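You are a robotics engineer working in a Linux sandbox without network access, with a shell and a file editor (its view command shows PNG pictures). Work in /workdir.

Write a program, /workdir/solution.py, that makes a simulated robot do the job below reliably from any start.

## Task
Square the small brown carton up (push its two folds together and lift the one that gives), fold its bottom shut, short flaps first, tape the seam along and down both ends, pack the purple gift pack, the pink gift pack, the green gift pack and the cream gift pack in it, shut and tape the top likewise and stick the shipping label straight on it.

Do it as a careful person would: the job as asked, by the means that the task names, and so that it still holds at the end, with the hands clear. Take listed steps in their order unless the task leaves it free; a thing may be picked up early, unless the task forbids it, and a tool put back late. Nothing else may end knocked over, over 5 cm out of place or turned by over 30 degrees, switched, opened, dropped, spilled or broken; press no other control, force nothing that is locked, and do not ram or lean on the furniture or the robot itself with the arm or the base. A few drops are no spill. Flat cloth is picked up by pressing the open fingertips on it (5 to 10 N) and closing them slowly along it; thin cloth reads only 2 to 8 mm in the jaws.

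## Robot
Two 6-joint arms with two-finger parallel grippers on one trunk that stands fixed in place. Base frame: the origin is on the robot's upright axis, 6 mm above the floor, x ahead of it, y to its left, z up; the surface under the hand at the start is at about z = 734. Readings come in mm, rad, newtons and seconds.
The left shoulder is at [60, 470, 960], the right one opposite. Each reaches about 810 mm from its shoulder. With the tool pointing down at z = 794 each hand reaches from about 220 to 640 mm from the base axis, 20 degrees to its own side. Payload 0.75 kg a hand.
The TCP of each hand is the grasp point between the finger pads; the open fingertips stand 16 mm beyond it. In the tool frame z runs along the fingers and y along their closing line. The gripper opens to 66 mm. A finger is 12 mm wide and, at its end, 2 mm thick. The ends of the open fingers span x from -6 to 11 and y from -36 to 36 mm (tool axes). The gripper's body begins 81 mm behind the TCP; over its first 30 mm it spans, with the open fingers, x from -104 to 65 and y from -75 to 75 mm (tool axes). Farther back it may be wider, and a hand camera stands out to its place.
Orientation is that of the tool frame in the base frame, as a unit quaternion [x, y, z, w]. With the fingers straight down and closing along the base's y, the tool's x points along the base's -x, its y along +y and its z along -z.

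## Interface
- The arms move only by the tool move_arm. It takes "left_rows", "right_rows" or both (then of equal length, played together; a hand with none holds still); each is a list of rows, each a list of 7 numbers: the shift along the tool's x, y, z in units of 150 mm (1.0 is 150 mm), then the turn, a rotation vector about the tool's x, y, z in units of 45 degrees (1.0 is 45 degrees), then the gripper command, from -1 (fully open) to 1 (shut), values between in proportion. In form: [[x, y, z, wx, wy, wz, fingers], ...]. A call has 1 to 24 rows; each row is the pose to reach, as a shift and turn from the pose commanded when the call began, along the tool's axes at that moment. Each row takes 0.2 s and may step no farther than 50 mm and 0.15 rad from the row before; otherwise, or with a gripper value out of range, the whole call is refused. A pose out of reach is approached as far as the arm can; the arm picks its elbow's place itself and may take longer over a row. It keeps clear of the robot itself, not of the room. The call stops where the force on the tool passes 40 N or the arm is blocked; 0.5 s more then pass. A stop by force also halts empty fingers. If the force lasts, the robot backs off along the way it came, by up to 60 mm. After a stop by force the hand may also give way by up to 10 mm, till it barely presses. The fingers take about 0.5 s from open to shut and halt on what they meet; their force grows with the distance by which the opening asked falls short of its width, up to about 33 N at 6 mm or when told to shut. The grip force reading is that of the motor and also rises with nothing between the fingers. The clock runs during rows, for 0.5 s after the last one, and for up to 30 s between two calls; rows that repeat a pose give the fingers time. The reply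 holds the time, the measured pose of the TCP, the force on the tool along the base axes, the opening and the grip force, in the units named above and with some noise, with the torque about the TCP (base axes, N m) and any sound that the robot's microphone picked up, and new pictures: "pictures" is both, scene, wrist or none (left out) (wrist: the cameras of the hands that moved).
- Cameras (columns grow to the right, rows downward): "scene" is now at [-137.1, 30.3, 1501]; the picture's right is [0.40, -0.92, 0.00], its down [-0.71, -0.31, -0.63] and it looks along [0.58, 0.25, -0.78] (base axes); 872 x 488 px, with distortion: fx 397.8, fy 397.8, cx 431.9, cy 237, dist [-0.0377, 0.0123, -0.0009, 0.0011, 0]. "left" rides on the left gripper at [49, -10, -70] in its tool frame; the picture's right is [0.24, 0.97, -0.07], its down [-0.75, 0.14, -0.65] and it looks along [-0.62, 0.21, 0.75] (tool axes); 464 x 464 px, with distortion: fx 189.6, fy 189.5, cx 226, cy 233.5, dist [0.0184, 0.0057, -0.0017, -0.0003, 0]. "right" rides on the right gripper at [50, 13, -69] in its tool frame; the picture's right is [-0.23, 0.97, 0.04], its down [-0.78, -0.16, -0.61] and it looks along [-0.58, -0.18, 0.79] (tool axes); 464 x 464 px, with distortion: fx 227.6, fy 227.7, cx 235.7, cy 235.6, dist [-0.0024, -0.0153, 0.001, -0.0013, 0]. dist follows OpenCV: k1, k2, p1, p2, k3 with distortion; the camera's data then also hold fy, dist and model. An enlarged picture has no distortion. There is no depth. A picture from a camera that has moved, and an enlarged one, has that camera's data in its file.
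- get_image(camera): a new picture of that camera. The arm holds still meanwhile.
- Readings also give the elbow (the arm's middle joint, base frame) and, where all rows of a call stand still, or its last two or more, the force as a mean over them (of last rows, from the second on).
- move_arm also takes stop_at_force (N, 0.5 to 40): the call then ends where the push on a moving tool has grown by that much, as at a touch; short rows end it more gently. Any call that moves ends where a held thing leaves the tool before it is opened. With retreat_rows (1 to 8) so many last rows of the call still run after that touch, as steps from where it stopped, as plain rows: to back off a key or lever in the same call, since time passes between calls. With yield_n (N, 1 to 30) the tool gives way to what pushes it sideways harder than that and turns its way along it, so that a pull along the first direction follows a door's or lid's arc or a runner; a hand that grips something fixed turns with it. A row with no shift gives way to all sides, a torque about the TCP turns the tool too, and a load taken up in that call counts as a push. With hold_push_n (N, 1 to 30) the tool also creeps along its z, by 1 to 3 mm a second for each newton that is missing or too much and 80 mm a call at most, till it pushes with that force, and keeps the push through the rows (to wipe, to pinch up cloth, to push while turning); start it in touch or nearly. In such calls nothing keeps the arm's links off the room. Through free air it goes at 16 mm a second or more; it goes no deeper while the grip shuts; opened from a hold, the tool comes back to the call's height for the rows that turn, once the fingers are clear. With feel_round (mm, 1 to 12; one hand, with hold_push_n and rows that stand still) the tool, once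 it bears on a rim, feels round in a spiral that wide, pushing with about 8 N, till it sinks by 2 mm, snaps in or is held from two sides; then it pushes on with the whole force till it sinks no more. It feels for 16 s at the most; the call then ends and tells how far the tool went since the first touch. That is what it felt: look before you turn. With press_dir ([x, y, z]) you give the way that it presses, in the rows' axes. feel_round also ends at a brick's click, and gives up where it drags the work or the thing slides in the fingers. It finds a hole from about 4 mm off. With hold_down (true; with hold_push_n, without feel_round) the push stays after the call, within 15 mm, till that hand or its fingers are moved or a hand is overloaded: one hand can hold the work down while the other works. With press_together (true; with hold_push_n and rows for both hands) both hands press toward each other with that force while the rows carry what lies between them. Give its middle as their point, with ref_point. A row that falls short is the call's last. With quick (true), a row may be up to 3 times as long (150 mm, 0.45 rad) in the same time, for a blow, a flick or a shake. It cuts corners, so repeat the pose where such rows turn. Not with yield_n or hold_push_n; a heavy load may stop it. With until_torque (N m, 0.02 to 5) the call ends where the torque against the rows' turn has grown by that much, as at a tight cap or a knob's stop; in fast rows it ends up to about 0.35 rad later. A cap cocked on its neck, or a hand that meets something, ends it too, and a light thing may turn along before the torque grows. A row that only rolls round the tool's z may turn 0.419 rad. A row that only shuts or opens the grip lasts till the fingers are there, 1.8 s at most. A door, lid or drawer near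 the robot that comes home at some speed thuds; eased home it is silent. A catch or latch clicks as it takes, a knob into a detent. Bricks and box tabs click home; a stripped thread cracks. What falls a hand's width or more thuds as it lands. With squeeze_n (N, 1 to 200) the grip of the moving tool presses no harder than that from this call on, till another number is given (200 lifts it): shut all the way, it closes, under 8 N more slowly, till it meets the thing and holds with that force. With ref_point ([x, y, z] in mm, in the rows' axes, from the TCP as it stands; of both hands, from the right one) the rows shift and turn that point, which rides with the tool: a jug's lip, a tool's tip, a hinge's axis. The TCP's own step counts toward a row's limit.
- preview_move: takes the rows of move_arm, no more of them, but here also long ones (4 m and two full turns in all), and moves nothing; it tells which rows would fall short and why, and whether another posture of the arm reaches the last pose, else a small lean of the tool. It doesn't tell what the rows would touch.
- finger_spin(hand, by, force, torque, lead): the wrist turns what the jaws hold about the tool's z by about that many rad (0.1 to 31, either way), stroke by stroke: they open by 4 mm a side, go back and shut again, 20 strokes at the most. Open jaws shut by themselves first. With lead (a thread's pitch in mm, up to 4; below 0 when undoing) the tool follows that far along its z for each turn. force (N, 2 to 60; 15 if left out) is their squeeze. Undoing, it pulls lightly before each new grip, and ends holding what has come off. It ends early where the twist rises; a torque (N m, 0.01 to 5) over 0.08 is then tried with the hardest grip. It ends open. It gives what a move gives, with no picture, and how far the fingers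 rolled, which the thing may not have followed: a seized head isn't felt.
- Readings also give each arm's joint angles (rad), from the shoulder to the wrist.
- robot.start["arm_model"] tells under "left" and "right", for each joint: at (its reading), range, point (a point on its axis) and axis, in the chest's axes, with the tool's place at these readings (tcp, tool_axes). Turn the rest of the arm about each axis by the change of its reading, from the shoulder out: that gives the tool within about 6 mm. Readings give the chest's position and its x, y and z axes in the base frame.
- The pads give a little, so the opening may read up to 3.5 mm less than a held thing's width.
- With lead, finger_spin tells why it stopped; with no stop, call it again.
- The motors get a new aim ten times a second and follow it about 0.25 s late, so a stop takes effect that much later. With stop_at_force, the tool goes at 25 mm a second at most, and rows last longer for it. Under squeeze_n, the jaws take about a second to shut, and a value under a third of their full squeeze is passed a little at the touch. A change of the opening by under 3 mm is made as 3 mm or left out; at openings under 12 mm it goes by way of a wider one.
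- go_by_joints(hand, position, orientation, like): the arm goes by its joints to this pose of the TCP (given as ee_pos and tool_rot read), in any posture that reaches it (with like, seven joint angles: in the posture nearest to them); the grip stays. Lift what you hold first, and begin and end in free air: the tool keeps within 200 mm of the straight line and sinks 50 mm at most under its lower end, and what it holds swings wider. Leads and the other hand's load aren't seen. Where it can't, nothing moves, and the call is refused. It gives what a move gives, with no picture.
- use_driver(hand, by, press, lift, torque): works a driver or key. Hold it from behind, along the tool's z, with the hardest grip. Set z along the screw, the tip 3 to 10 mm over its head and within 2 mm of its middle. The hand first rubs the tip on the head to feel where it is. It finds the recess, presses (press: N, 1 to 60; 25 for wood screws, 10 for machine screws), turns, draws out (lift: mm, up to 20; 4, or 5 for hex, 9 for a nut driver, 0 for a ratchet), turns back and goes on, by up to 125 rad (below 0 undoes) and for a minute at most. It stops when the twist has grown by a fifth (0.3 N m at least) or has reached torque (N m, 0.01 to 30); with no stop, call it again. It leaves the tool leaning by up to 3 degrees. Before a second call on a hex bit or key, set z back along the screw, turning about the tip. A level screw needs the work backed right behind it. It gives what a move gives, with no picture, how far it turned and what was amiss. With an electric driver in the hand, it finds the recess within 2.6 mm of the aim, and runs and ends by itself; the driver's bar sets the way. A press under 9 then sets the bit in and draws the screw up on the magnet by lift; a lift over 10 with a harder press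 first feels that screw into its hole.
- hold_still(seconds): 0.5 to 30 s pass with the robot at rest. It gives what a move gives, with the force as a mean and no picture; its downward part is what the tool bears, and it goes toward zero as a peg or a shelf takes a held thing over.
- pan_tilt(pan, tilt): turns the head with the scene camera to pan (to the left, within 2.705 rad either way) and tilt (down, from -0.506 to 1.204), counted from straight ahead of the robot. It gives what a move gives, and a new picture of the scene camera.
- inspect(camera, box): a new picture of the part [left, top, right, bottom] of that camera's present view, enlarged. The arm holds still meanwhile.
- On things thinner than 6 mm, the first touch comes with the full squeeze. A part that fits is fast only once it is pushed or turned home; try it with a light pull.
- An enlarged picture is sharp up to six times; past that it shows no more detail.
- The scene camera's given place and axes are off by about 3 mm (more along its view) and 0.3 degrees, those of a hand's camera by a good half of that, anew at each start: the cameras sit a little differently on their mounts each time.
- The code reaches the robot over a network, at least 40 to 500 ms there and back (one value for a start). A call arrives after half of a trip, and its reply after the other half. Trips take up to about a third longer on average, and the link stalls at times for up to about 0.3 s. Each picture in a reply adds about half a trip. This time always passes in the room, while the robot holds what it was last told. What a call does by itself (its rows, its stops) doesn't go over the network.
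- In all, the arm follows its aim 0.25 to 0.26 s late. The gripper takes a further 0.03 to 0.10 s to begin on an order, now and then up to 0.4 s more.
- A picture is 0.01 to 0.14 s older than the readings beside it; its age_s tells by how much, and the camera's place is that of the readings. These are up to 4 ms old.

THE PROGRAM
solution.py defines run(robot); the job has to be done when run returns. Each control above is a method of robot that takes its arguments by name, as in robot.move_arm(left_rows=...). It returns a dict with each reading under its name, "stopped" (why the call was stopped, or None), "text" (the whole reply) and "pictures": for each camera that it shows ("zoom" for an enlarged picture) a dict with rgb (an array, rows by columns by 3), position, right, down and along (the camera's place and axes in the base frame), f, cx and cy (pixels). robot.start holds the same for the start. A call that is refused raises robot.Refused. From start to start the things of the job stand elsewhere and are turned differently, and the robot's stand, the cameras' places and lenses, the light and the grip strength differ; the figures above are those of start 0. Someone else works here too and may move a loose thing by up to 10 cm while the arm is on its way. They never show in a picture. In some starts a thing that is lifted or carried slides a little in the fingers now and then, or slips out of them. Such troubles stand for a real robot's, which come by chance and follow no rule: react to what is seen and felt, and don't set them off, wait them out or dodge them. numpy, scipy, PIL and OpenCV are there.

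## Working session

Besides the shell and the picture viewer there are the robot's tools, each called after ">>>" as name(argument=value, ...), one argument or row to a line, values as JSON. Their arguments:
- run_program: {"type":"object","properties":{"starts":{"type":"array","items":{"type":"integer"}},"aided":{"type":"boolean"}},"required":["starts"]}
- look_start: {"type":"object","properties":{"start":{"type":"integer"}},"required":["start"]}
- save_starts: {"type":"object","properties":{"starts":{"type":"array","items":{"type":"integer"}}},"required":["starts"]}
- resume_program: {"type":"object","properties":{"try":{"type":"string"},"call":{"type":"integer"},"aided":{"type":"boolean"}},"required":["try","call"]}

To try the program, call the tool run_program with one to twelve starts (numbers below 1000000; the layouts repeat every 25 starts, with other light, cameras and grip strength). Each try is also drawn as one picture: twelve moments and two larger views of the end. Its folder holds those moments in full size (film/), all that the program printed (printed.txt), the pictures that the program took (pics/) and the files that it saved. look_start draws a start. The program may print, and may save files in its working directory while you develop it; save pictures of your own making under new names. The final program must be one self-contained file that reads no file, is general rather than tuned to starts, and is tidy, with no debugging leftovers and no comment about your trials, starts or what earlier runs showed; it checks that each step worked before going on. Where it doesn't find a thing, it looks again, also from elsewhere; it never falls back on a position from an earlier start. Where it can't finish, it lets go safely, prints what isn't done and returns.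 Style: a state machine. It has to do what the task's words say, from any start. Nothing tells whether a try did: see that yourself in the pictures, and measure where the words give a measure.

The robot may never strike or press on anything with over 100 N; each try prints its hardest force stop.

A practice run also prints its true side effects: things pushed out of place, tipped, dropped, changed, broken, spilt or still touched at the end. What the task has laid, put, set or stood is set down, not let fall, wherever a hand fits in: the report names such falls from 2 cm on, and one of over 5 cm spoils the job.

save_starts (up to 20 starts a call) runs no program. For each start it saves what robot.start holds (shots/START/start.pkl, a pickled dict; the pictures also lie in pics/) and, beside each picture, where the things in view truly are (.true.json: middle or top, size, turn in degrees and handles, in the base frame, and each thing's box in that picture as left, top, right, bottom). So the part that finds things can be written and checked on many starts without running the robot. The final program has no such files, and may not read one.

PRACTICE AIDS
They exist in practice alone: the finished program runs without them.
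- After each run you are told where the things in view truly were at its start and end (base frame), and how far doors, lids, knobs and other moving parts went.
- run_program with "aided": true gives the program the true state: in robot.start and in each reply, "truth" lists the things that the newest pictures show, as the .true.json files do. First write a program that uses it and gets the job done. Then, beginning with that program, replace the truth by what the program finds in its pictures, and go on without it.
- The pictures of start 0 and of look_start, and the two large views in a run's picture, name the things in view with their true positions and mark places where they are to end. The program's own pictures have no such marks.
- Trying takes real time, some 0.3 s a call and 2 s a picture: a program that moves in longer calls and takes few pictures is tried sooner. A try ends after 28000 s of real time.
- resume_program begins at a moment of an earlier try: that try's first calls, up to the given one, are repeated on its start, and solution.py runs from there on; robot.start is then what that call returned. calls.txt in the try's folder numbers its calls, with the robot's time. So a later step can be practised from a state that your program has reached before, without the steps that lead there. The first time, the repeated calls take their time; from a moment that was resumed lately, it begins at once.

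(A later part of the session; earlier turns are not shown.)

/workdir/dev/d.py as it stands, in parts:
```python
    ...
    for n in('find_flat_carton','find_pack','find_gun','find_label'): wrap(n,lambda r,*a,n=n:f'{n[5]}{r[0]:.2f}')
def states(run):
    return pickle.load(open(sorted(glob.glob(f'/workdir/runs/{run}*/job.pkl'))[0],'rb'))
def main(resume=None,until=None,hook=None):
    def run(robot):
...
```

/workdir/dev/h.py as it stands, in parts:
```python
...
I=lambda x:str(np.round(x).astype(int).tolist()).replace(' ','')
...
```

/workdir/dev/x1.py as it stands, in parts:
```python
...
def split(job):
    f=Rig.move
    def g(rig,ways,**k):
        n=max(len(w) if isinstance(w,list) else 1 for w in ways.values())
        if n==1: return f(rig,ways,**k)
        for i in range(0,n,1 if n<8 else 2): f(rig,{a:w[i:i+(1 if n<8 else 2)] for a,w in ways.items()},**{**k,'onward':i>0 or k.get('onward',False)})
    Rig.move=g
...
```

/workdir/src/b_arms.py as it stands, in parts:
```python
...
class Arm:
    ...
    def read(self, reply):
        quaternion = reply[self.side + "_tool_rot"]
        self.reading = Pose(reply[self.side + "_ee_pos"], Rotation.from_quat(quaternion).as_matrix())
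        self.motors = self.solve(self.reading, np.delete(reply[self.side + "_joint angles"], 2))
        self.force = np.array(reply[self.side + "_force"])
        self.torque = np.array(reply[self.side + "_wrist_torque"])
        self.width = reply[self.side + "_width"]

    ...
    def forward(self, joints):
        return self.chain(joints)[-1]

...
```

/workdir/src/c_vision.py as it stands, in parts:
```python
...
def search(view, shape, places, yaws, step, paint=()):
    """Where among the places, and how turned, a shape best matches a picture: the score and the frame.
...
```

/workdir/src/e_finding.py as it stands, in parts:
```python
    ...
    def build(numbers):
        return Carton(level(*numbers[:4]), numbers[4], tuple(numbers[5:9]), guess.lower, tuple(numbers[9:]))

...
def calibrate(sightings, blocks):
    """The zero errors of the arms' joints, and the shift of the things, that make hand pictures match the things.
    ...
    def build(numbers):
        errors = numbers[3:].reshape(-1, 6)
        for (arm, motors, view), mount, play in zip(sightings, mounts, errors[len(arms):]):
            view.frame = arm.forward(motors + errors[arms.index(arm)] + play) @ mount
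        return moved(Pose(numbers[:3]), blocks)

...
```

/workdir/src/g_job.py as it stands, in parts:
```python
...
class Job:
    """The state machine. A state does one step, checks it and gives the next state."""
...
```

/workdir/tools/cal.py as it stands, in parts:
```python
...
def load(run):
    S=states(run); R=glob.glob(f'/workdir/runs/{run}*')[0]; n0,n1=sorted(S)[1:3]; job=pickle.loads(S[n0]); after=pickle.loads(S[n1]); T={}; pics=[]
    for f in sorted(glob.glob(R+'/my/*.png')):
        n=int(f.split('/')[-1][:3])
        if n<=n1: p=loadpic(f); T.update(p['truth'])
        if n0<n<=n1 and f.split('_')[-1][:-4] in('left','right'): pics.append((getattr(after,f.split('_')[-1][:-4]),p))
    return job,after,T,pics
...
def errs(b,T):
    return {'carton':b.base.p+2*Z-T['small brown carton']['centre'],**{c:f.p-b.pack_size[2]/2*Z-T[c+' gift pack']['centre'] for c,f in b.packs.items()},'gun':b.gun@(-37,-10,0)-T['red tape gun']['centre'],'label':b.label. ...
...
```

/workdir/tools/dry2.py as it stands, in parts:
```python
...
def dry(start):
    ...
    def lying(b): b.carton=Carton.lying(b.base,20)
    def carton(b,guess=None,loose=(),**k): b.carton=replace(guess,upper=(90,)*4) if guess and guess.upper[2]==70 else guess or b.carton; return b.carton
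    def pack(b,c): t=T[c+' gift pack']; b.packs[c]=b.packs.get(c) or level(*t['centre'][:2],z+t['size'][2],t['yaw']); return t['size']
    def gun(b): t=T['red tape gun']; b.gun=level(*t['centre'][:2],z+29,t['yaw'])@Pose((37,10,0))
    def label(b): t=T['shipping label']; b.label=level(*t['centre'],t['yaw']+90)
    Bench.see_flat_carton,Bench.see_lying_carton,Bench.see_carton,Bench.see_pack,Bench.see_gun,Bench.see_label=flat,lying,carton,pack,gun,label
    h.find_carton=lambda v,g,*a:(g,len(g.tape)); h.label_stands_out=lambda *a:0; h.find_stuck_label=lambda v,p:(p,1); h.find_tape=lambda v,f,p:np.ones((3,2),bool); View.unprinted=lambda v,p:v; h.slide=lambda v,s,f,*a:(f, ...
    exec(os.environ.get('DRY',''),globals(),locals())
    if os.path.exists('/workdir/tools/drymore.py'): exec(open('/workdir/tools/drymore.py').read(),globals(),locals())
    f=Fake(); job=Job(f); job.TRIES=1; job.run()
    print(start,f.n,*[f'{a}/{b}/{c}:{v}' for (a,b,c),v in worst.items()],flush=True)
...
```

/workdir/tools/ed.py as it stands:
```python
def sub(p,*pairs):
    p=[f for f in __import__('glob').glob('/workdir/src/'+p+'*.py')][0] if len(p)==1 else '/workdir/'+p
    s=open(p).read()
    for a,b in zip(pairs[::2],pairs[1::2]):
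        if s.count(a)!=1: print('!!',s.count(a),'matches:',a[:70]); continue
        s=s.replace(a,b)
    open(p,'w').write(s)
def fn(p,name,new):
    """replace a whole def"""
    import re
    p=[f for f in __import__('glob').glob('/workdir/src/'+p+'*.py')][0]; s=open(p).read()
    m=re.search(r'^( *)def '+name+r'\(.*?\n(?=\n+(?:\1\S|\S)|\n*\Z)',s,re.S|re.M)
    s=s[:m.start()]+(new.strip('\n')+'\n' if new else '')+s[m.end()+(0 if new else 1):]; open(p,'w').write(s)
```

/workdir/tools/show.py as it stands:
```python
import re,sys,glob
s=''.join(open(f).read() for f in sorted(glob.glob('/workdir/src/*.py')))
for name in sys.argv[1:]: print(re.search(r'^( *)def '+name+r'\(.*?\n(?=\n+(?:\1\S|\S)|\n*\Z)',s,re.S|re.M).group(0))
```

View /workdir/v/a.png

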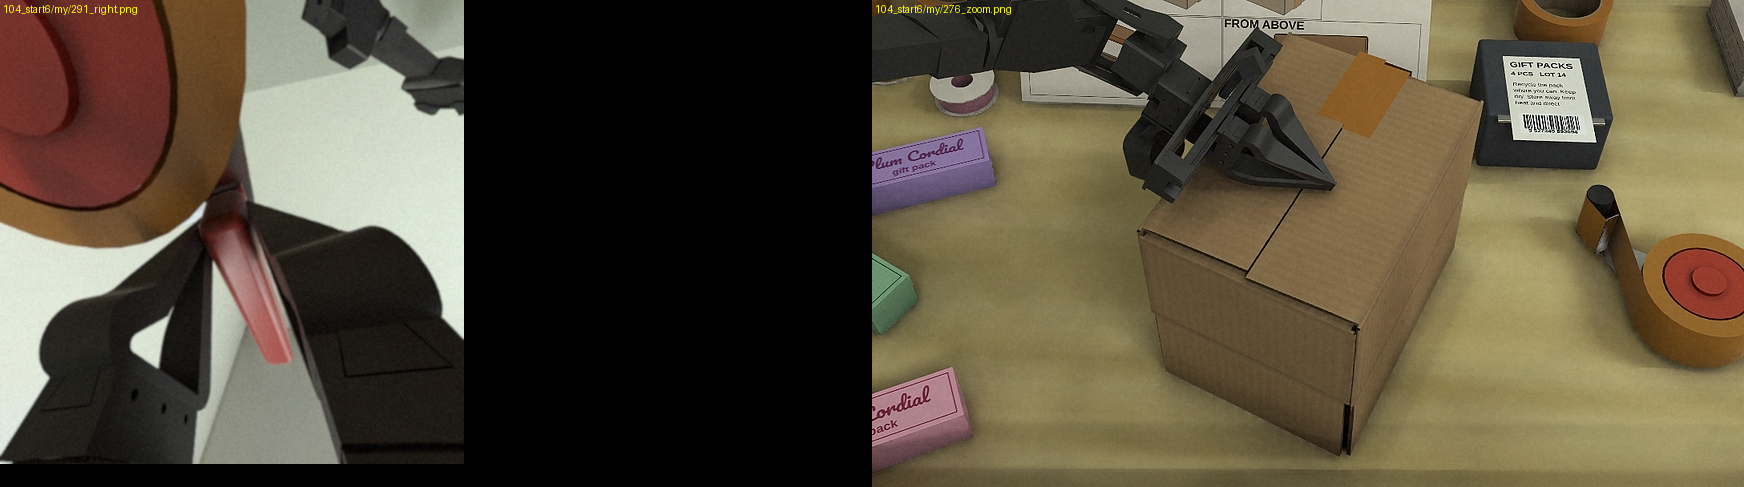

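```bash
cd /workdir && python3 tools/show.py calibrate camera_offset find_held; cat tools/cal.py; grep -h "calibrate_arms" runs/*_start6/out.txt | cut -c1-140; grep "take_gun" runs/104_start0/out.txt | grep -o "H0.*"
```

```text
def calibrate(sightings, blocks):
    """The zero errors of the arms' joints, and the shift of the things, that make hand pictures match the things.

    A sighting is an arm, the readings of its joints, and a view taken at them."""
    arms = list(dict.fromkeys(arm for arm, _, _ in sightings))
    mounts = [arm.forward(motors).inverse() @ view.frame for arm, motors, view in sightings]

    def build(numbers):
        errors = numbers[3:].reshape(-1, 6)
        for (arm, motors, view), mount, play in zip(sightings, mounts, errors[len(arms):]):
            view.frame = arm.forward(motors + errors[arms.index(arm)] + play) @ mount
        return moved(Pose(numbers[:3]), blocks)

    singly = np.concatenate([np.zeros(3 + 6 * len(arms)), *[(0, 0, 0, *wrist_error(*sighting, blocks)) for sighting in sightings]])
    spread = np.r_[5, 5, 4, np.radians([1, 1, 1, 3, 3, 3] * len(arms) + [0.15, 0.15, 0.2, 0.3, 0.3, 0.3] * len(sightings))]
    numbers, share = fit([view for _, _, view in sightings], build, 0 * singly, spread, (12, 12, 9, 6, 4, 2.5, 2), singly)
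    return dict(zip(arms, numbers[3:].reshape(-1, 6))), numbers[:3], share

def camera_offset(arm, views):
    """How far a hand's camera truly sits from its given place, by the open fingers in views in the tool's frame."""
    edges = [piece for side in (1, -1) for piece in wire(arm.FINGER_EDGE * (1, side, 1))]
    return fit(views, lambda by: moved(Pose(-by), edges), (0, 0, 0), (2, 2, 2), (5, 3, 2, 1, 0.5))[0]

def find_held(views, shape, frame, pivot, spread):
    """A thing in a hand, which may have slid and turned about `pivot`: its frame and the share of its edges found."""
    def placed(numbers):
        return frame @ Pose.placing(pivot, pivot + numbers[:3], from_rotvec(np.radians(numbers[3:])))

    trials = [vec(x, 0, 0, 0, pitch, 0) for x in np.linspace(-2, 2, 5) * spread[0] for pitch in np.arange(-30, 45, 2.0)]
    scores = np.zeros(len(trials))
    for view in views:
        outline = Outline(view, moved(frame, shape))
        edges = np.array([outline.of(moved(placed(trial), shape)) for trial in trials])
        scores += view.contrast(edges, cv2.GaussianBlur(view.tones, (0, 0), 3.0), 3.0).sum(1)
    numbers, share = fit(views, lambda n: moved(placed(n), shape), trials[scores.argmax()], spread, (7, 5, 3, 2, 1.5))
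    return placed(numbers), share

"""offline calibration on saved runs"""
import sys; sys.path.insert(0,'/workdir/dev')
from d import *
def load(run):
    S=states(run); R=glob.glob(f'/workdir/runs/{run}*')[0]; n0,n1=sorted(S)[1:3]; job=pickle.loads(S[n0]); after=pickle.loads(S[n1]); T={}; pics=[]
    for f in sorted(glob.glob(R+'/my/*.png')):
        n=int(f.split('/')[-1][:3])
        if n<=n1: p=loadpic(f); T.update(p['truth'])
        if n0<n<=n1 and f.split('_')[-1][:-4] in('left','right'): pics.append((getattr(after,f.split('_')[-1][:-4]),p))
    return job,after,T,pics
def shots(pics,extra=()):
    out=[]
    for arm,p in pics:
        q=np.array(p['arms'][arm.side]['q']); arm.zero=np.zeros(6); arm.motors=q; arm.width=66
        out.append((arm,q,View(p,Pose(arm.forward(q).R@arm.camera_offset),[*arm.finger_blocks(),*extra])))
    return out
def things(b): return [*b.carton.blocks(),*b.pack_blocks(),*moved(b.gun,Gun.SHAPE),*moved(b.label,[*Label.EDGE,Label.FEEDER])]
def errs(b,T):
    return {'carton':b.base.p+2*Z-T['small brown carton']['centre'],**{c:f.p-b.pack_size[2]/2*Z-T[c+' gift pack']['centre'] for c,f in b.packs.items()},'gun':b.gun@(-37,-10,0)-T['red tape gun']['centre'],'label':b.label.p-T['shipping label']['centre']}
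if __name__=='__main__':
  for run in sys.argv[1:]:
    job,after,T,pics=load(run); b=job.bench; print(run,*[k[:2]+I(v) for k,v in errs(b,T).items()],'off',I(after.left.camera_offset),I(after.right.camera_offset))
    for extra in((),):
        s=shots(pics,extra); z,shift,share=calibrate(s,things(b)); print('   ',f'{share:.2f}',I(shift),*[np.degrees(v) for v in z.values()])
  tile([draw(v,moved(Pose(shift),things(b)),p['rgb']) for (_,_,v),(_,p) in zip(s,pics)],4)
@19 calibrate_arms F7 6s #39cal0.45 [ 2.  1.7 -2.5 -3.9 -1.8 -1.7] [-0.5 -0.3 -0.1 -1.1 -1. -0.7][9,-11,2] #40f0.50
@19 calibrate_arms F7 9s #39cal0.59 [ 1.8 0.9 -0.6 -3.9 -2.2 -2.2] [-0.1 1.  0.6 -1.1 -0.2 -1. ][13,-6,-2] #40f0.49
@19 calibrate_arms F7 8s #39cal0.60 [ 1.7 1.1 -0.9 -4. -2.2 -2.2] [-0.1 1.1 0.5 -1.1 -0.2 -1.2][15,-6,-3] #40f0.36
@19 calibrate_arms F7 9s #39cal0.59 [ 1.7 0.9 -0.6 -4. -2.2 -2.2] [ 0.  1.2 0.4 -1.1 -0.3 -1. ][14,-6,-4] #40f0.36
@19 calibrate_arms F7 8s #39cal0.59 [ 1.8 0.8 -0.6 -4. -2.2 -2.1] [ 0.1 1.  0.6 -1.1 -0.4 -0.8][14,-5,-4] #40f0.36
H0.90[1,0,-1][0,-1,-1]rollerErr[2,-6,-1]
H0.90[2,0,0][-3,-6,-2]rollerErr[-6,-18,-2]
H0.92[0,0,0][-1,-2,-1]rollerErr[2,-6,-1]
```

```bash
cd /workdir && python3 tools/cal.py 104_start10 104_start6 | cut -c1-220; cat tools/truepose.py | head -30
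```

```text
104_start10 ca[-4,-2,3] pu[-7,-2,4] pi[-6,-2,2] gr[-7,-2,4] cr[-5,-1,2] gu[-4,-2,3] la[-5,-2,3] off [0,-1,0] [3,2,-2]
    0.67 [9,2,-2] [ 0.   0.2 -0.1  0.  -1.8  1.6] [-0.4  0.3 -0.6  1.  -0.7  4.8]
104_start6 ca[-8,5,3] pu[-7,4,3] pi[-7,5,4] gr[-8,4,4] cr[-9,4,3] gu[-9,6,3] la[-11,6,3] off [0,-1,0] [1,0,-1]
    0.59 [14,-5,-4] [ 1.8  0.8 -0.6 -4.  -2.2 -2.1] [ 0.1  1.   0.6 -1.1 -0.4 -0.8]
import sys,glob,json,itertools; sys.path.insert(0,'/workdir/dev')
from h import *
def moved(T,bl): return [np.column_stack([T.R@b[:,:3],T@b[:,3]]) for b in bl]
def fingers(P,w): return [block(P@Pose((0,k*(w/2+h/2-2),z)),(x,h,l)) for k in(1,-1) for z,x,h,l in((3,22,16,28),(-22,36,36,24),(-55,60,56,44))]
out={}
for run in sys.argv[1:]:
    T=json.load(open(glob.glob(run+'/my/*scene.json')[0]))['truth']; t=T['small brown carton']
    W=Carton.blocks(Carton.lying(*t['centre'][:2],t['foot_top_z'][0],t['yaw']+90,2),2)+[block(level(*t['centre'],t['yaw']),np.maximum(t['size'],1)) for n,t in T.items() if 'gift pack' in n or n=='shipping label']
    for side in('right','left'):
        D=[]
        for f in sorted(glob.glob(f'{run}/my/*{side}.png')):
            c=load(f); a=c['arms'][side]; P=Pose(a['p'],a['R']); D.append((View(c,fingers(P,66)),P,np.array(a['q']),c))
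        ims=[]
        for v,P,q,c in D:
            G=np.array(list(itertools.product(np.arange(-7.5,7.6,1.),repeat=3))); Rs=Rotation.from_rotvec(-np.radians(G)@P.R.T).as_matrix()
            seg=Outline(v,W,30.).of(W); S=np.einsum('nij,kej->nkei',Rs,seg-P.p)+P.p
            g=G[v.contrast(S,cv2.GaussianBlur(v.tones,(0,0),1.5),5).sum(1).argmax()]
            B=lambda x:moved(P@(P@Pose(x[:3],from_rotvec(np.radians(x[3:])))).inverse(),W)
            x,sup=fit([v],B,np.r_[0,0,0,g],vec(6,6,6,3,3,3),(12,8,5,3,2))
            print(run[-6:],side[0],'n',len(seg),'sup %.1f'%sup.sum(),'dp',I(P.R@x[:3]),'tool',I(x[:3]),x[3:],'q',I(np.degrees(q)))
            ims.append(draw(v,B(x),c['rgb'])); out.setdefault((run,side),[]).append((q,P.p,P.R,x,sup.sum()))
        tile(ims,4,f'/workdir/v/{side}.png',.8)
pickle.dump(out,open('/tmp/tp.pkl','wb'))
```

View /workdir/v/a.png

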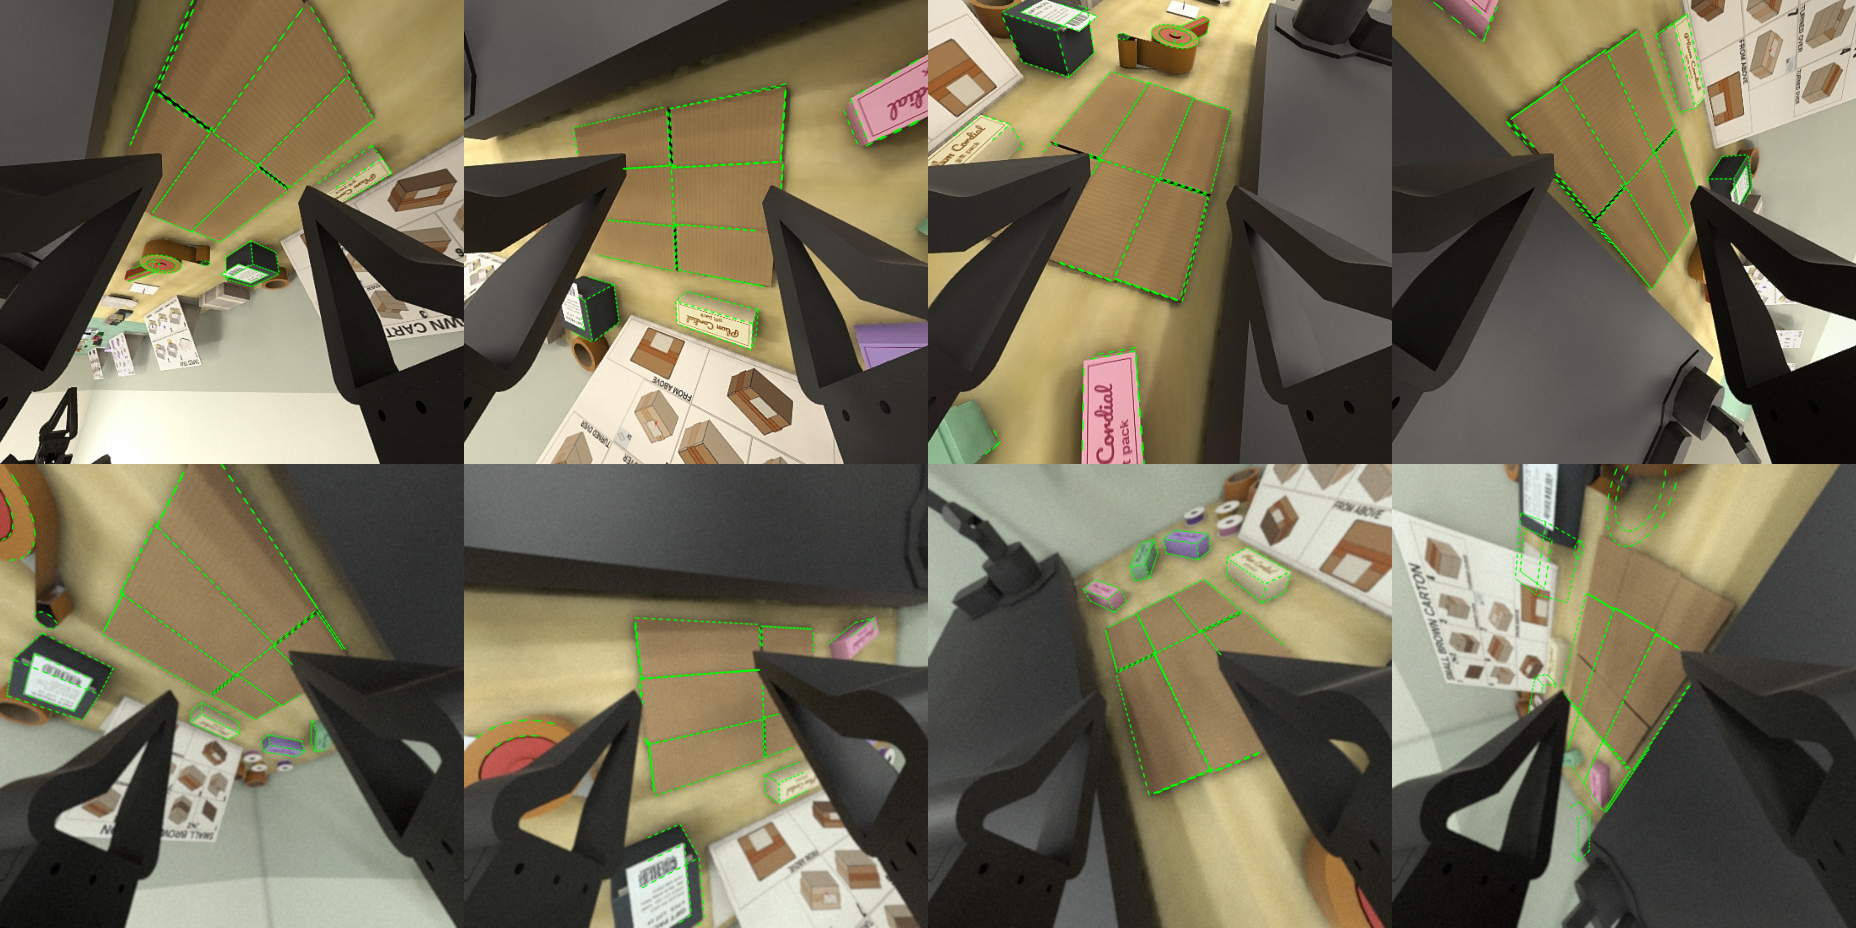

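```bash
cd /workdir && python3 tools/show.py wrist_error view; python3 - <<'E'
import sys; sys.path.insert(0,'/workdir/tools')
from ed import *
sub('e','''    return dict(zip(arms, numbers[3:].reshape(-1, 6))), numbers[:3], share''','''    errors = numbers[3:].reshape(-1, 6)
    plays = np.linalg.norm(errors[len(arms):], axis=1)
    print(np.round(np.degrees(plays),1),end='')
    if plays.max() > 0.03 and len(sightings) > 3 * len(arms):
        return calibrate([sighting for sighting, play in zip(sightings, plays) if play < plays.max()], blocks)
    return dict(zip(arms, errors)), numbers[:3], share''','and a view taken at them."""','and a view taken at them. One that disagrees is left out."""')
sub('tools/cal.py','for extra in((),):','for extra in((),(Rig.PLATFORM,)):',"print(run,*[k[:2]+I(v) for k,v in errs(b,T).items()],","print(run,'true shift',I(-np.median(list(errs(b,T).values()),0)),")
sub('dev/d.py','def states(run):\n','def states(run):\n    Job.check_bottom_short_flaps=Job.fold_top_flaps=Job.survey\n')
E
export OMP_NUM_THREADS=1; (python3 tools/cal.py 104_start0 104_start1/ 095_start2 098_start3 104_start4 096_start5 > /tmp/c1.txt 2>&1 & python3 tools/cal.py 104_start6 098_start7 096_start8 102_start9 104_start10 104_start11 > /tmp/c2.txt 2>&1; wait); cat /tmp/c1.txt /tmp/c2.txt | sed 's/  */ /g'
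```

```text
def wrist_error(arm, motors, view, blocks):
    """The turns of the wrist's three joints that best lay one hand picture on the things."""
    _, fore, wrist, tool = arm.chain(motors)
    axes = np.array([fore.R[:, 2], fore.R[:, 1], tool.R[:, 2]]) * arm.signs[3:, None]
    edges = Outline(view, blocks, 40.0).of(blocks) - wrist.p
    blurred, best = cv2.GaussianBlur(view.tones, (0, 0), 2.0), np.zeros(3)
    for steps, width in ((np.arange(-10, 10.1, 1.25), 7.0), (np.arange(-1.5, 1.6, 0.5), 4.0)):
        trials = best + np.radians(list(itertools.product(steps, repeat=3)))
        turned = np.einsum("nij,kej->nkei", Rotation.from_rotvec(-trials @ axes).as_matrix(), edges) + wrist.p
        best = trials[view.contrast(turned, blurred, width).sum(1).argmax()]
    return best

    def view(self, picture):
        platform = moved(Pose(self.shift + 8 * X), Rig.PLATFORM)
        return View(picture, Pose(self.shift), [*platform, *self.rig.left.blocks(), *self.rig.right.blocks()])

104_start0 true shift [-3,1,4] off [-1,-1,1] [3,1,-3]
[0.3 0.2 0.3 0.2 0.1 0.3 0.3 0.3] 0.68 [2,-2,4] [-1. 0.6 -0.8 3.1 -0.4 1.6] [ 1.2 0.7 -0.8 -3.3 -1.3 0.6]
[0.3 0.2 0.3 0.2 0.1 0.3 0.3 0.3] 0.68 [2,-2,4] [-1. 0.6 -0.8 3.1 -0.4 1.6] [ 1.2 0.7 -0.8 -3.3 -1.3 0.6]
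Traceback (most recent call last):
 File "/workdir/tools/cal.py", line 22, in <module>
 job,after,T,pics=load(run); b=job.bench; print(run,'true shift',I(-np.median(list(errs(b,T).values()),0)),'off',I(after.left.camera_offset),I(after.right.camera_offset))
 ~~~~^^^^^
 File "/workdir/tools/cal.py", line 5, in load
 S=states(run); R=glob.glob(f'/workdir/runs/{run}*')[0]; n0,n1=sorted(S)[1:3]; job=pickle.loads(S[n0]); after=pickle.loads(S[n1]); T={}; pics=[]
 File "/workdir/dev/d.py", line 61, in states
 return pickle.load(open(sorted(glob.glob(f'/workdir/runs/{run}*/job.pkl'))[0],'rb'))
 ~~~~~~~~~~~~~~~~~~~~~~~~~~~~~~~~~~~~~~~~~~~~~~~~~~^^^
IndexError: list index out of range
104_start6 true shift [8,-5,-3] off [0,-1,0] [1,0,-1]
[0.2 0.3 0.5 0.4 2. 1.8 0.8 4.4][0.2 0.2 0.1 0.1 0.5 0.3 0.5] 0.65 [15,-5,-4] [-0.1 -0. 0. -0. -0. -0.1] [ 0.6 0. -0.3 -0.3 -0.4 0.8]
[0.2 0.3 0.5 0.4 2. 1.8 0.8 4.4][0.2 0.2 0.1 0.1 0.5 0.3 0.5] 0.65 [15,-5,-4] [-0.1 -0. 0. -0. -0. -0.1] [ 0.6 0. -0.3 -0.3 -0.4 0.8]
098_start7 true shift [-4,5,1] off [2,-2,-2] [1,-1,-1]
[0.3 0.3 0.6 0.5 0.4 0.3 0.8 0.5] 0.61 [-3,4,-1] [ 0.9 -0. 0.3 -1.1 -1.9 -1.3] [-0.1 1. -0.9 -1.6 1.6 -1.1]
[0.3 0.3 0.6 0.5 0.4 0.3 0.8 0.5] 0.61 [-3,4,-1] [ 0.9 -0. 0.3 -1.1 -1.9 -1.3] [-0.1 1. -0.9 -1.6 1.6 -1.1]
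096_start8 true shift [3,4,-1] off [-1,0,1] [4,2,-4]
[0.3 0.4 0.6 0.4 0.3 0.4 0.6 0.5] 0.65 [5,4,2] [-0.6 -0.6 0.3 1.8 -1.1 -0.9] [-1.4 -0.5 0.1 4. -0.5 1.2]
[0.3 0.4 0.6 0.4 0.3 0.4 0.6 0.5] 0.65 [5,4,2] [-0.6 -0.6 0.3 1.8 -1.1 -0.9] [-1.4 -0.5 0.1 4. -0.5 1.2]
102_start9 true shift [-1,2,-2] off [2,-2,2] [2,2,-2]
[0.6 0.3 0.6 0.5 0.5 0.3 0.7 0.6] 0.64 [0,6,0] [ 1.8 0.8 -0.4 -6.1 -0.3 -0.1] [ 0.7 1.6 -2.3 -1.5 1.9 4.5]
[0.6 0.3 0.6 0.5 0.4 0.3 0.6 0.5] 0.64 [1,6,-1] [ 1.9 1. -0.6 -6.1 -0.2 -0.1] [ 0.6 1.7 -2.4 -1.5 1.9 4.4]
104_start10 true shift [5,2,-3] off [0,-1,0] [3,2,-2]
[0.2 0.3 0.4 0.2 0.3 0.2 0.4 0.3] 0.67 [9,2,-2] [ 0. 0.2 -0.1 0. -1.8 1.6] [-0.4 0.3 -0.6 1. -0.7 4.8]
[0.2 0.3 0.4 0.2 0.3 0.2 0.4 0.3] 0.67 [9,2,-2] [ 0. 0.2 -0.1 0. -1.8 1.6] [-0.4 0.3 -0.6 1. -0.7 4.8]
104_start11 true shift [-1,-1,0] off [-1,0,-1] [2,1,-2]
[0.2 0.2 0.4 0.4 0.2 0.2 0.2 0.2] 0.68 [5,0,0] [ 1.1 0. 0.1 -2.7 -2.1 4.3] [-0.4 0.5 -0.4 0.7 -0.2 -1.4]
[0.2 0.2 0.4 0.4 0.2 0.2 0.2 0.2] 0.68 [5,0,0] [ 1.1 0. 0.1 -2.7 -2.1 4.3] [-0.4 0.5 -0.4 0.7 -0.2 -1.4]
```

```bash
cd /workdir && python3 - <<'E'
import sys; sys.path.insert(0,'/workdir/tools')
from ed import *
sub('e','''    if plays.max() > 0.03 and len(sightings) > 3 * len(arms):
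''','''    if plays.max() > 0.03 and len(sightings) > 3 * len(arms):
        build(0 * numbers)
''')
sub('tools/cal.py','for extra in((),(Rig.PLATFORM,)):','for extra in((),):')
E
python3 tools/show.py calibrate | tail -14
export OMP_NUM_THREADS=1; (python3 tools/cal.py 095_start1 095_start2 098_start3 104_start4 > /tmp/c1.txt 2>&1 & python3 tools/cal.py 096_start5 096_start6 102_start6 104_start6 > /tmp/c2.txt 2>&1; wait); cat /tmp/c1.txt /tmp/c2.txt | sed 's/  */ /g'
```

```text
            view.frame = arm.forward(motors + errors[arms.index(arm)] + play) @ mount
        return moved(Pose(numbers[:3]), blocks)

    singly = np.concatenate([np.zeros(3 + 6 * len(arms)), *[(0, 0, 0, *wrist_error(*sighting, blocks)) for sighting in sightings]])
    spread = np.r_[5, 5, 4, np.radians([1, 1, 1, 3, 3, 3] * len(arms) + [0.15, 0.15, 0.2, 0.3, 0.3, 0.3] * len(sightings))]
    numbers, share = fit([view for _, _, view in sightings], build, 0 * singly, spread, (12, 12, 9, 6, 4, 2.5, 2), singly)
    errors = numbers[3:].reshape(-1, 6)
    plays = np.linalg.norm(errors[len(arms):], axis=1)
    print(np.round(np.degrees(plays),1),end='')
    if plays.max() > 0.03 and len(sightings) > 3 * len(arms):
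        build(0 * numbers)
        return calibrate([sighting for sighting, play in zip(sightings, plays) if play < plays.max()], blocks)
    return dict(zip(arms, errors)), numbers[:3], share

095_start1 true shift [-2,-1,0] off [-1,-2,3] [0,0,-1]
[0.3 0.4 0.6 0.5 0.3 0.4 0.8 0.5] 0.63 [-3,0,1] [-0.7 -0.8 0.9 3.1 -2.1 1.9] [ 0.2 1.3 -1.2 -2.1 1.6 -1.8]
095_start2 true shift [-8,6,2] off [-2,-1,-2] [2,1,-3]
[0.2 0.5 0.6 0.6 0.2 0.4 0.5 0.3] 0.69 [-6,8,-1] [ 1.7 0.4 0.1 -4.1 -1.9 -1.9] [-0.5 1.4 -1.4 0.5 0.8 -0.7]
098_start3 true shift [-7,-3,-1] off [3,-4,-2] [2,0,-1]
[0.4 0.3 0.3 0.3 0.1 0.2 0.3 0.3] 0.63 [-3,-5,-1] [-0. 0.6 -0.5 -0. -0.9 -3.5] [ 0.9 0.7 -0.6 -3. -0.5 -2.1]
104_start4 true shift [2,2,-1] off [0,0,2] [1,-3,0]
[0.2 0.3 0.5 0.6 0.4 0.2 0.7 0.3] 0.71 [0,3,1] [-0.4 -0.7 0.7 1.9 -0.7 1.1] [-1.7 0.5 -0.8 3.8 2. 0.2]
096_start5 true shift [0,-2,-3] off [0,0,-1] [2,0,-1]
[0.3 0.3 0.3 0.3 0.2 0.2 0.3 0.4] 0.66 [2,1,-3] [ 0.9 0.5 0.1 -3.4 -1. 1.4] [-0.5 0.6 -0.8 1.8 -0.3 0.7]
096_start6 true shift [7,-5,-2] off [0,-1,-1] [1,0,-1]
[0.2 0.2 0.5 0.4 2. 1.7 0.9 4.2][0.3 0.2 0.2 0.2 0.4 0.4 0.4] 0.65 [13,-4,-1] [ 1.6 0.6 -0.5 -4.1 -2. -2.2] [ 1.1 0.5 -0.5 -2.1 -1.9 0.5]
102_start6 true shift [8,-5,-3] off [0,-1,-1] [1,1,-1]
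[0.2 0.3 0.5 0.5 2. 1.9 0.8 4.3][0.3 0.3 0.2 0.2 0.5 0.4 0.4] 0.65 [15,-3,-2] [ 1.5 0.5 -0.4 -4.1 -2. -2.3] [ 1.2 0.7 -0.6 -2.1 -1.9 0.6]
104_start6 true shift [8,-5,-3] off [0,-1,0] [1,0,-1]
[0.2 0.3 0.5 0.4 2. 1.8 0.8 4.4][0.2 0.3 0.2 0.2 0.5 0.4 0.4] 0.65 [15,-3,-3] [ 1.5 0.6 -0.4 -4.1 -2. -2.2] [ 1.2 0.7 -0.6 -2.1 -2. 0.6]
```

```bash
cd /workdir && python3 - <<'E'
import sys; sys.path.insert(0,'/workdir/tools')
from ed import *
sub('e','''    print(np.round(np.degrees(plays),1),end='')
''','','plays.max() > 0.03','plays.max() > 0.025')
E
grep -h "take_gun" runs/09[89]*/out.txt runs/10[24]*/out.txt | grep -oE "H0[^r]*" | tr '\n' ' '; echo; python3 - <<'E'
import sys; sys.path.insert(0,'/workdir/dev')
from d import *
for R in sorted(glob.glob('runs/09[5-9]*')+glob.glob('runs/10[24]*')):
    S=states(R.split('/')[-1]+'/') if 0 else pickle.load(open(R+'/job.pkl','rb')); m=re.search(r'@(\d+) take_label',open(R+'/out.txt').read())
    if not m: continue
    a=int(m[1]); L=[l for l in open(R+'/full.txt') if l.startswith('#') and a<int(l.split()[0][1:])<a+16 and ' r p' in l]
    P=[(vec(*eval(re.search(r' r p(\S+)',l)[1])),float(re.search(r' w(\S+)',l)[1]),eval(re.search(r' q(\S+)',l)[1])) for l in L]
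    k=[i for i,p in enumerate(P) if p[1]<3]
    if not k: continue
    k=k[0]; arm=Arm('right',pickle.load(open('shots/0/start.pkl','rb'))); z=arm.forward(np.radians(P[k-1][2])).R[:,2]
    print(R[5:],'slope',round(math.degrees(math.asin(-z[2]))),'at',I(P[k-1][0]),'shut moves',I(P[k][0]-P[k-1][0]),'w',P[k][1],P[k-1][2],re.findall(r'X\S+',open(R+'/out.txt').read()))
E
python3 tools/show.py label_stands_out find_stuck_label
```

```text
H0.89[-2,0,-3][1,5,-1] H0.89[-1,1,-3][1,5,-1] H0.87[-1,0,-3][0,9,-1] H0.84[-1,0,-1][0,4,-1] H0.87[-1,0,1][0,3,-1] H0.85[0,-1,-3][2,0,0] H0.88[-3,0,-2][1,0,0] H0.87[-1,-1,-3][2,0,0] H0.85[1,0,-2][-1,1,-1] H0.85[0,-1,-2][-1,1,-1] H0.86[0,-1,-3][0,1,-1] H0.90[1,0,-1][0,-1,-1] H0.90[2,0,0][-3,-6,-2] H0.92[0,0,0][-1,-2,-1] H0.82[-1,-1,-3][0,1,0] H0.83[0,-1,-5][0,1,-1] H0.84[2,0,-1][0,1,-1] H0.84[1,0,-1][0,0,-1] H0.87[-1,-1,-2][1,0,0] H0.86[-1,-1,-2][1,0,0] H0.84[-1,0,0][0,2,-1] H0.87[-1,0,-1][1,2,-1] H0.86[-2,0,-5][0,1,0] H0.86[-3,0,-5][0,1,0] H0.86[-2,0,-5][0,1,0] H0.86[-2,0,-5][0,1,0] H0.86[0,0,-4][0,1,0] 
095_start2 slope 25 at [577,-128,810] shut moves [1,1,6] w 0.1 [43, 48, 91, 61, -36, 51] []
096_start5 slope 24 at [620,-214,824] shut moves [3,0,10] w 0.2 [40, 54, 72, -82, 57, 29] ['X0.00', 'X0.68', 'X0.84[5,2,0]yaw2.1']
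096_start8 slope 25 at [622,-204,815] shut moves [1,0,8] w 0.2 [35, 48, 89, -114, 37, 47] ['X-0.02', 'X0.69', 'X0.84[-6,1,0]yaw-0.1']
098_start3 slope 25 at [652,-177,824] shut moves [1,-1,0] w 2.0 [38, 55, 72, -94, 40, 29] ['X-0.04', 'X0.61', 'X0.84[5,3,0]yaw0.2']
098_start7 slope 25 at [563,-125,817] shut moves [2,0,10] w 0.0 [47, 48, 88, -104, 42, 42] ['X-0.02', 'X0.65', 'X0.84[2,4,0]yaw2.2']
102_start9 slope 25 at [589,-130,820] shut moves [3,2,17] w 0.0 [42, 48, 87, -113, 35, 44] ['X-0.04', 'X0.73', 'X0.84[0,0,0]yaw-0.4']
104_start0 slope 35 at [573,-159,809] shut moves [5,2,19] w 0.0 [42, 45, 88, -87, 35, 26] ['X-0.04', 'X0.74', 'X0.84[0,4,0]yaw-0.9']
104_start1 slope 25 at [615,-264,808] shut moves [3,3,14] w 0.0 [30, 44, 99, 55, -37, 57] ['X-0.02', 'X0.79', 'X0.84[-3,-5,0]yaw-0.6']
104_start10 slope 40 at [598,-203,826] shut moves [4,2,19] w 0.0 [35, 41, 89, -78, 28, 11] ['X-0.01', 'X0.76', 'X0.84[-2,1,0]yaw-0.8']
104_start11 slope 25 at [566,-156,819] shut moves [4,2,13] w 0.0 [45, 47, 90, -100, 46, 41] ['X-0.04', 'X0.80', 'X0.84[0,0,0]yaw-0.4']
104_start4 slope 65 at [547,-287,830] shut moves [9,4,26] w 0.0 [21, 29, 98, -4, 28, 98] ['X0.44', 'X0.08', 'X0.00[58,-22,0]yaw-0.3']
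def label_stands_out(view, label):
    """How much brighter it is where the label would be than round that place."""
    inside, outside = (np.median(view.at(view.pixels(label @ points))[:, 0]) for points in (Label.WHITE, Label.DARK))
    return inside - outside

def find_stuck_label(view, place):
    """The label near its place on the lid, and the share of its edges found."""
    label = max((place.shifted(by) for by in grid(40, 40, 8)),
                key=lambda frame: view.at(view.pixels(frame @ grid(54, 36, 6)))[:, 0].mean())
    label, share = slide([view.unprinted(label.p)], Label.EDGE, label, (14, 9, 5, 3, 2))
    return label, share * (label_stands_out(view, label) > 0.25)
```

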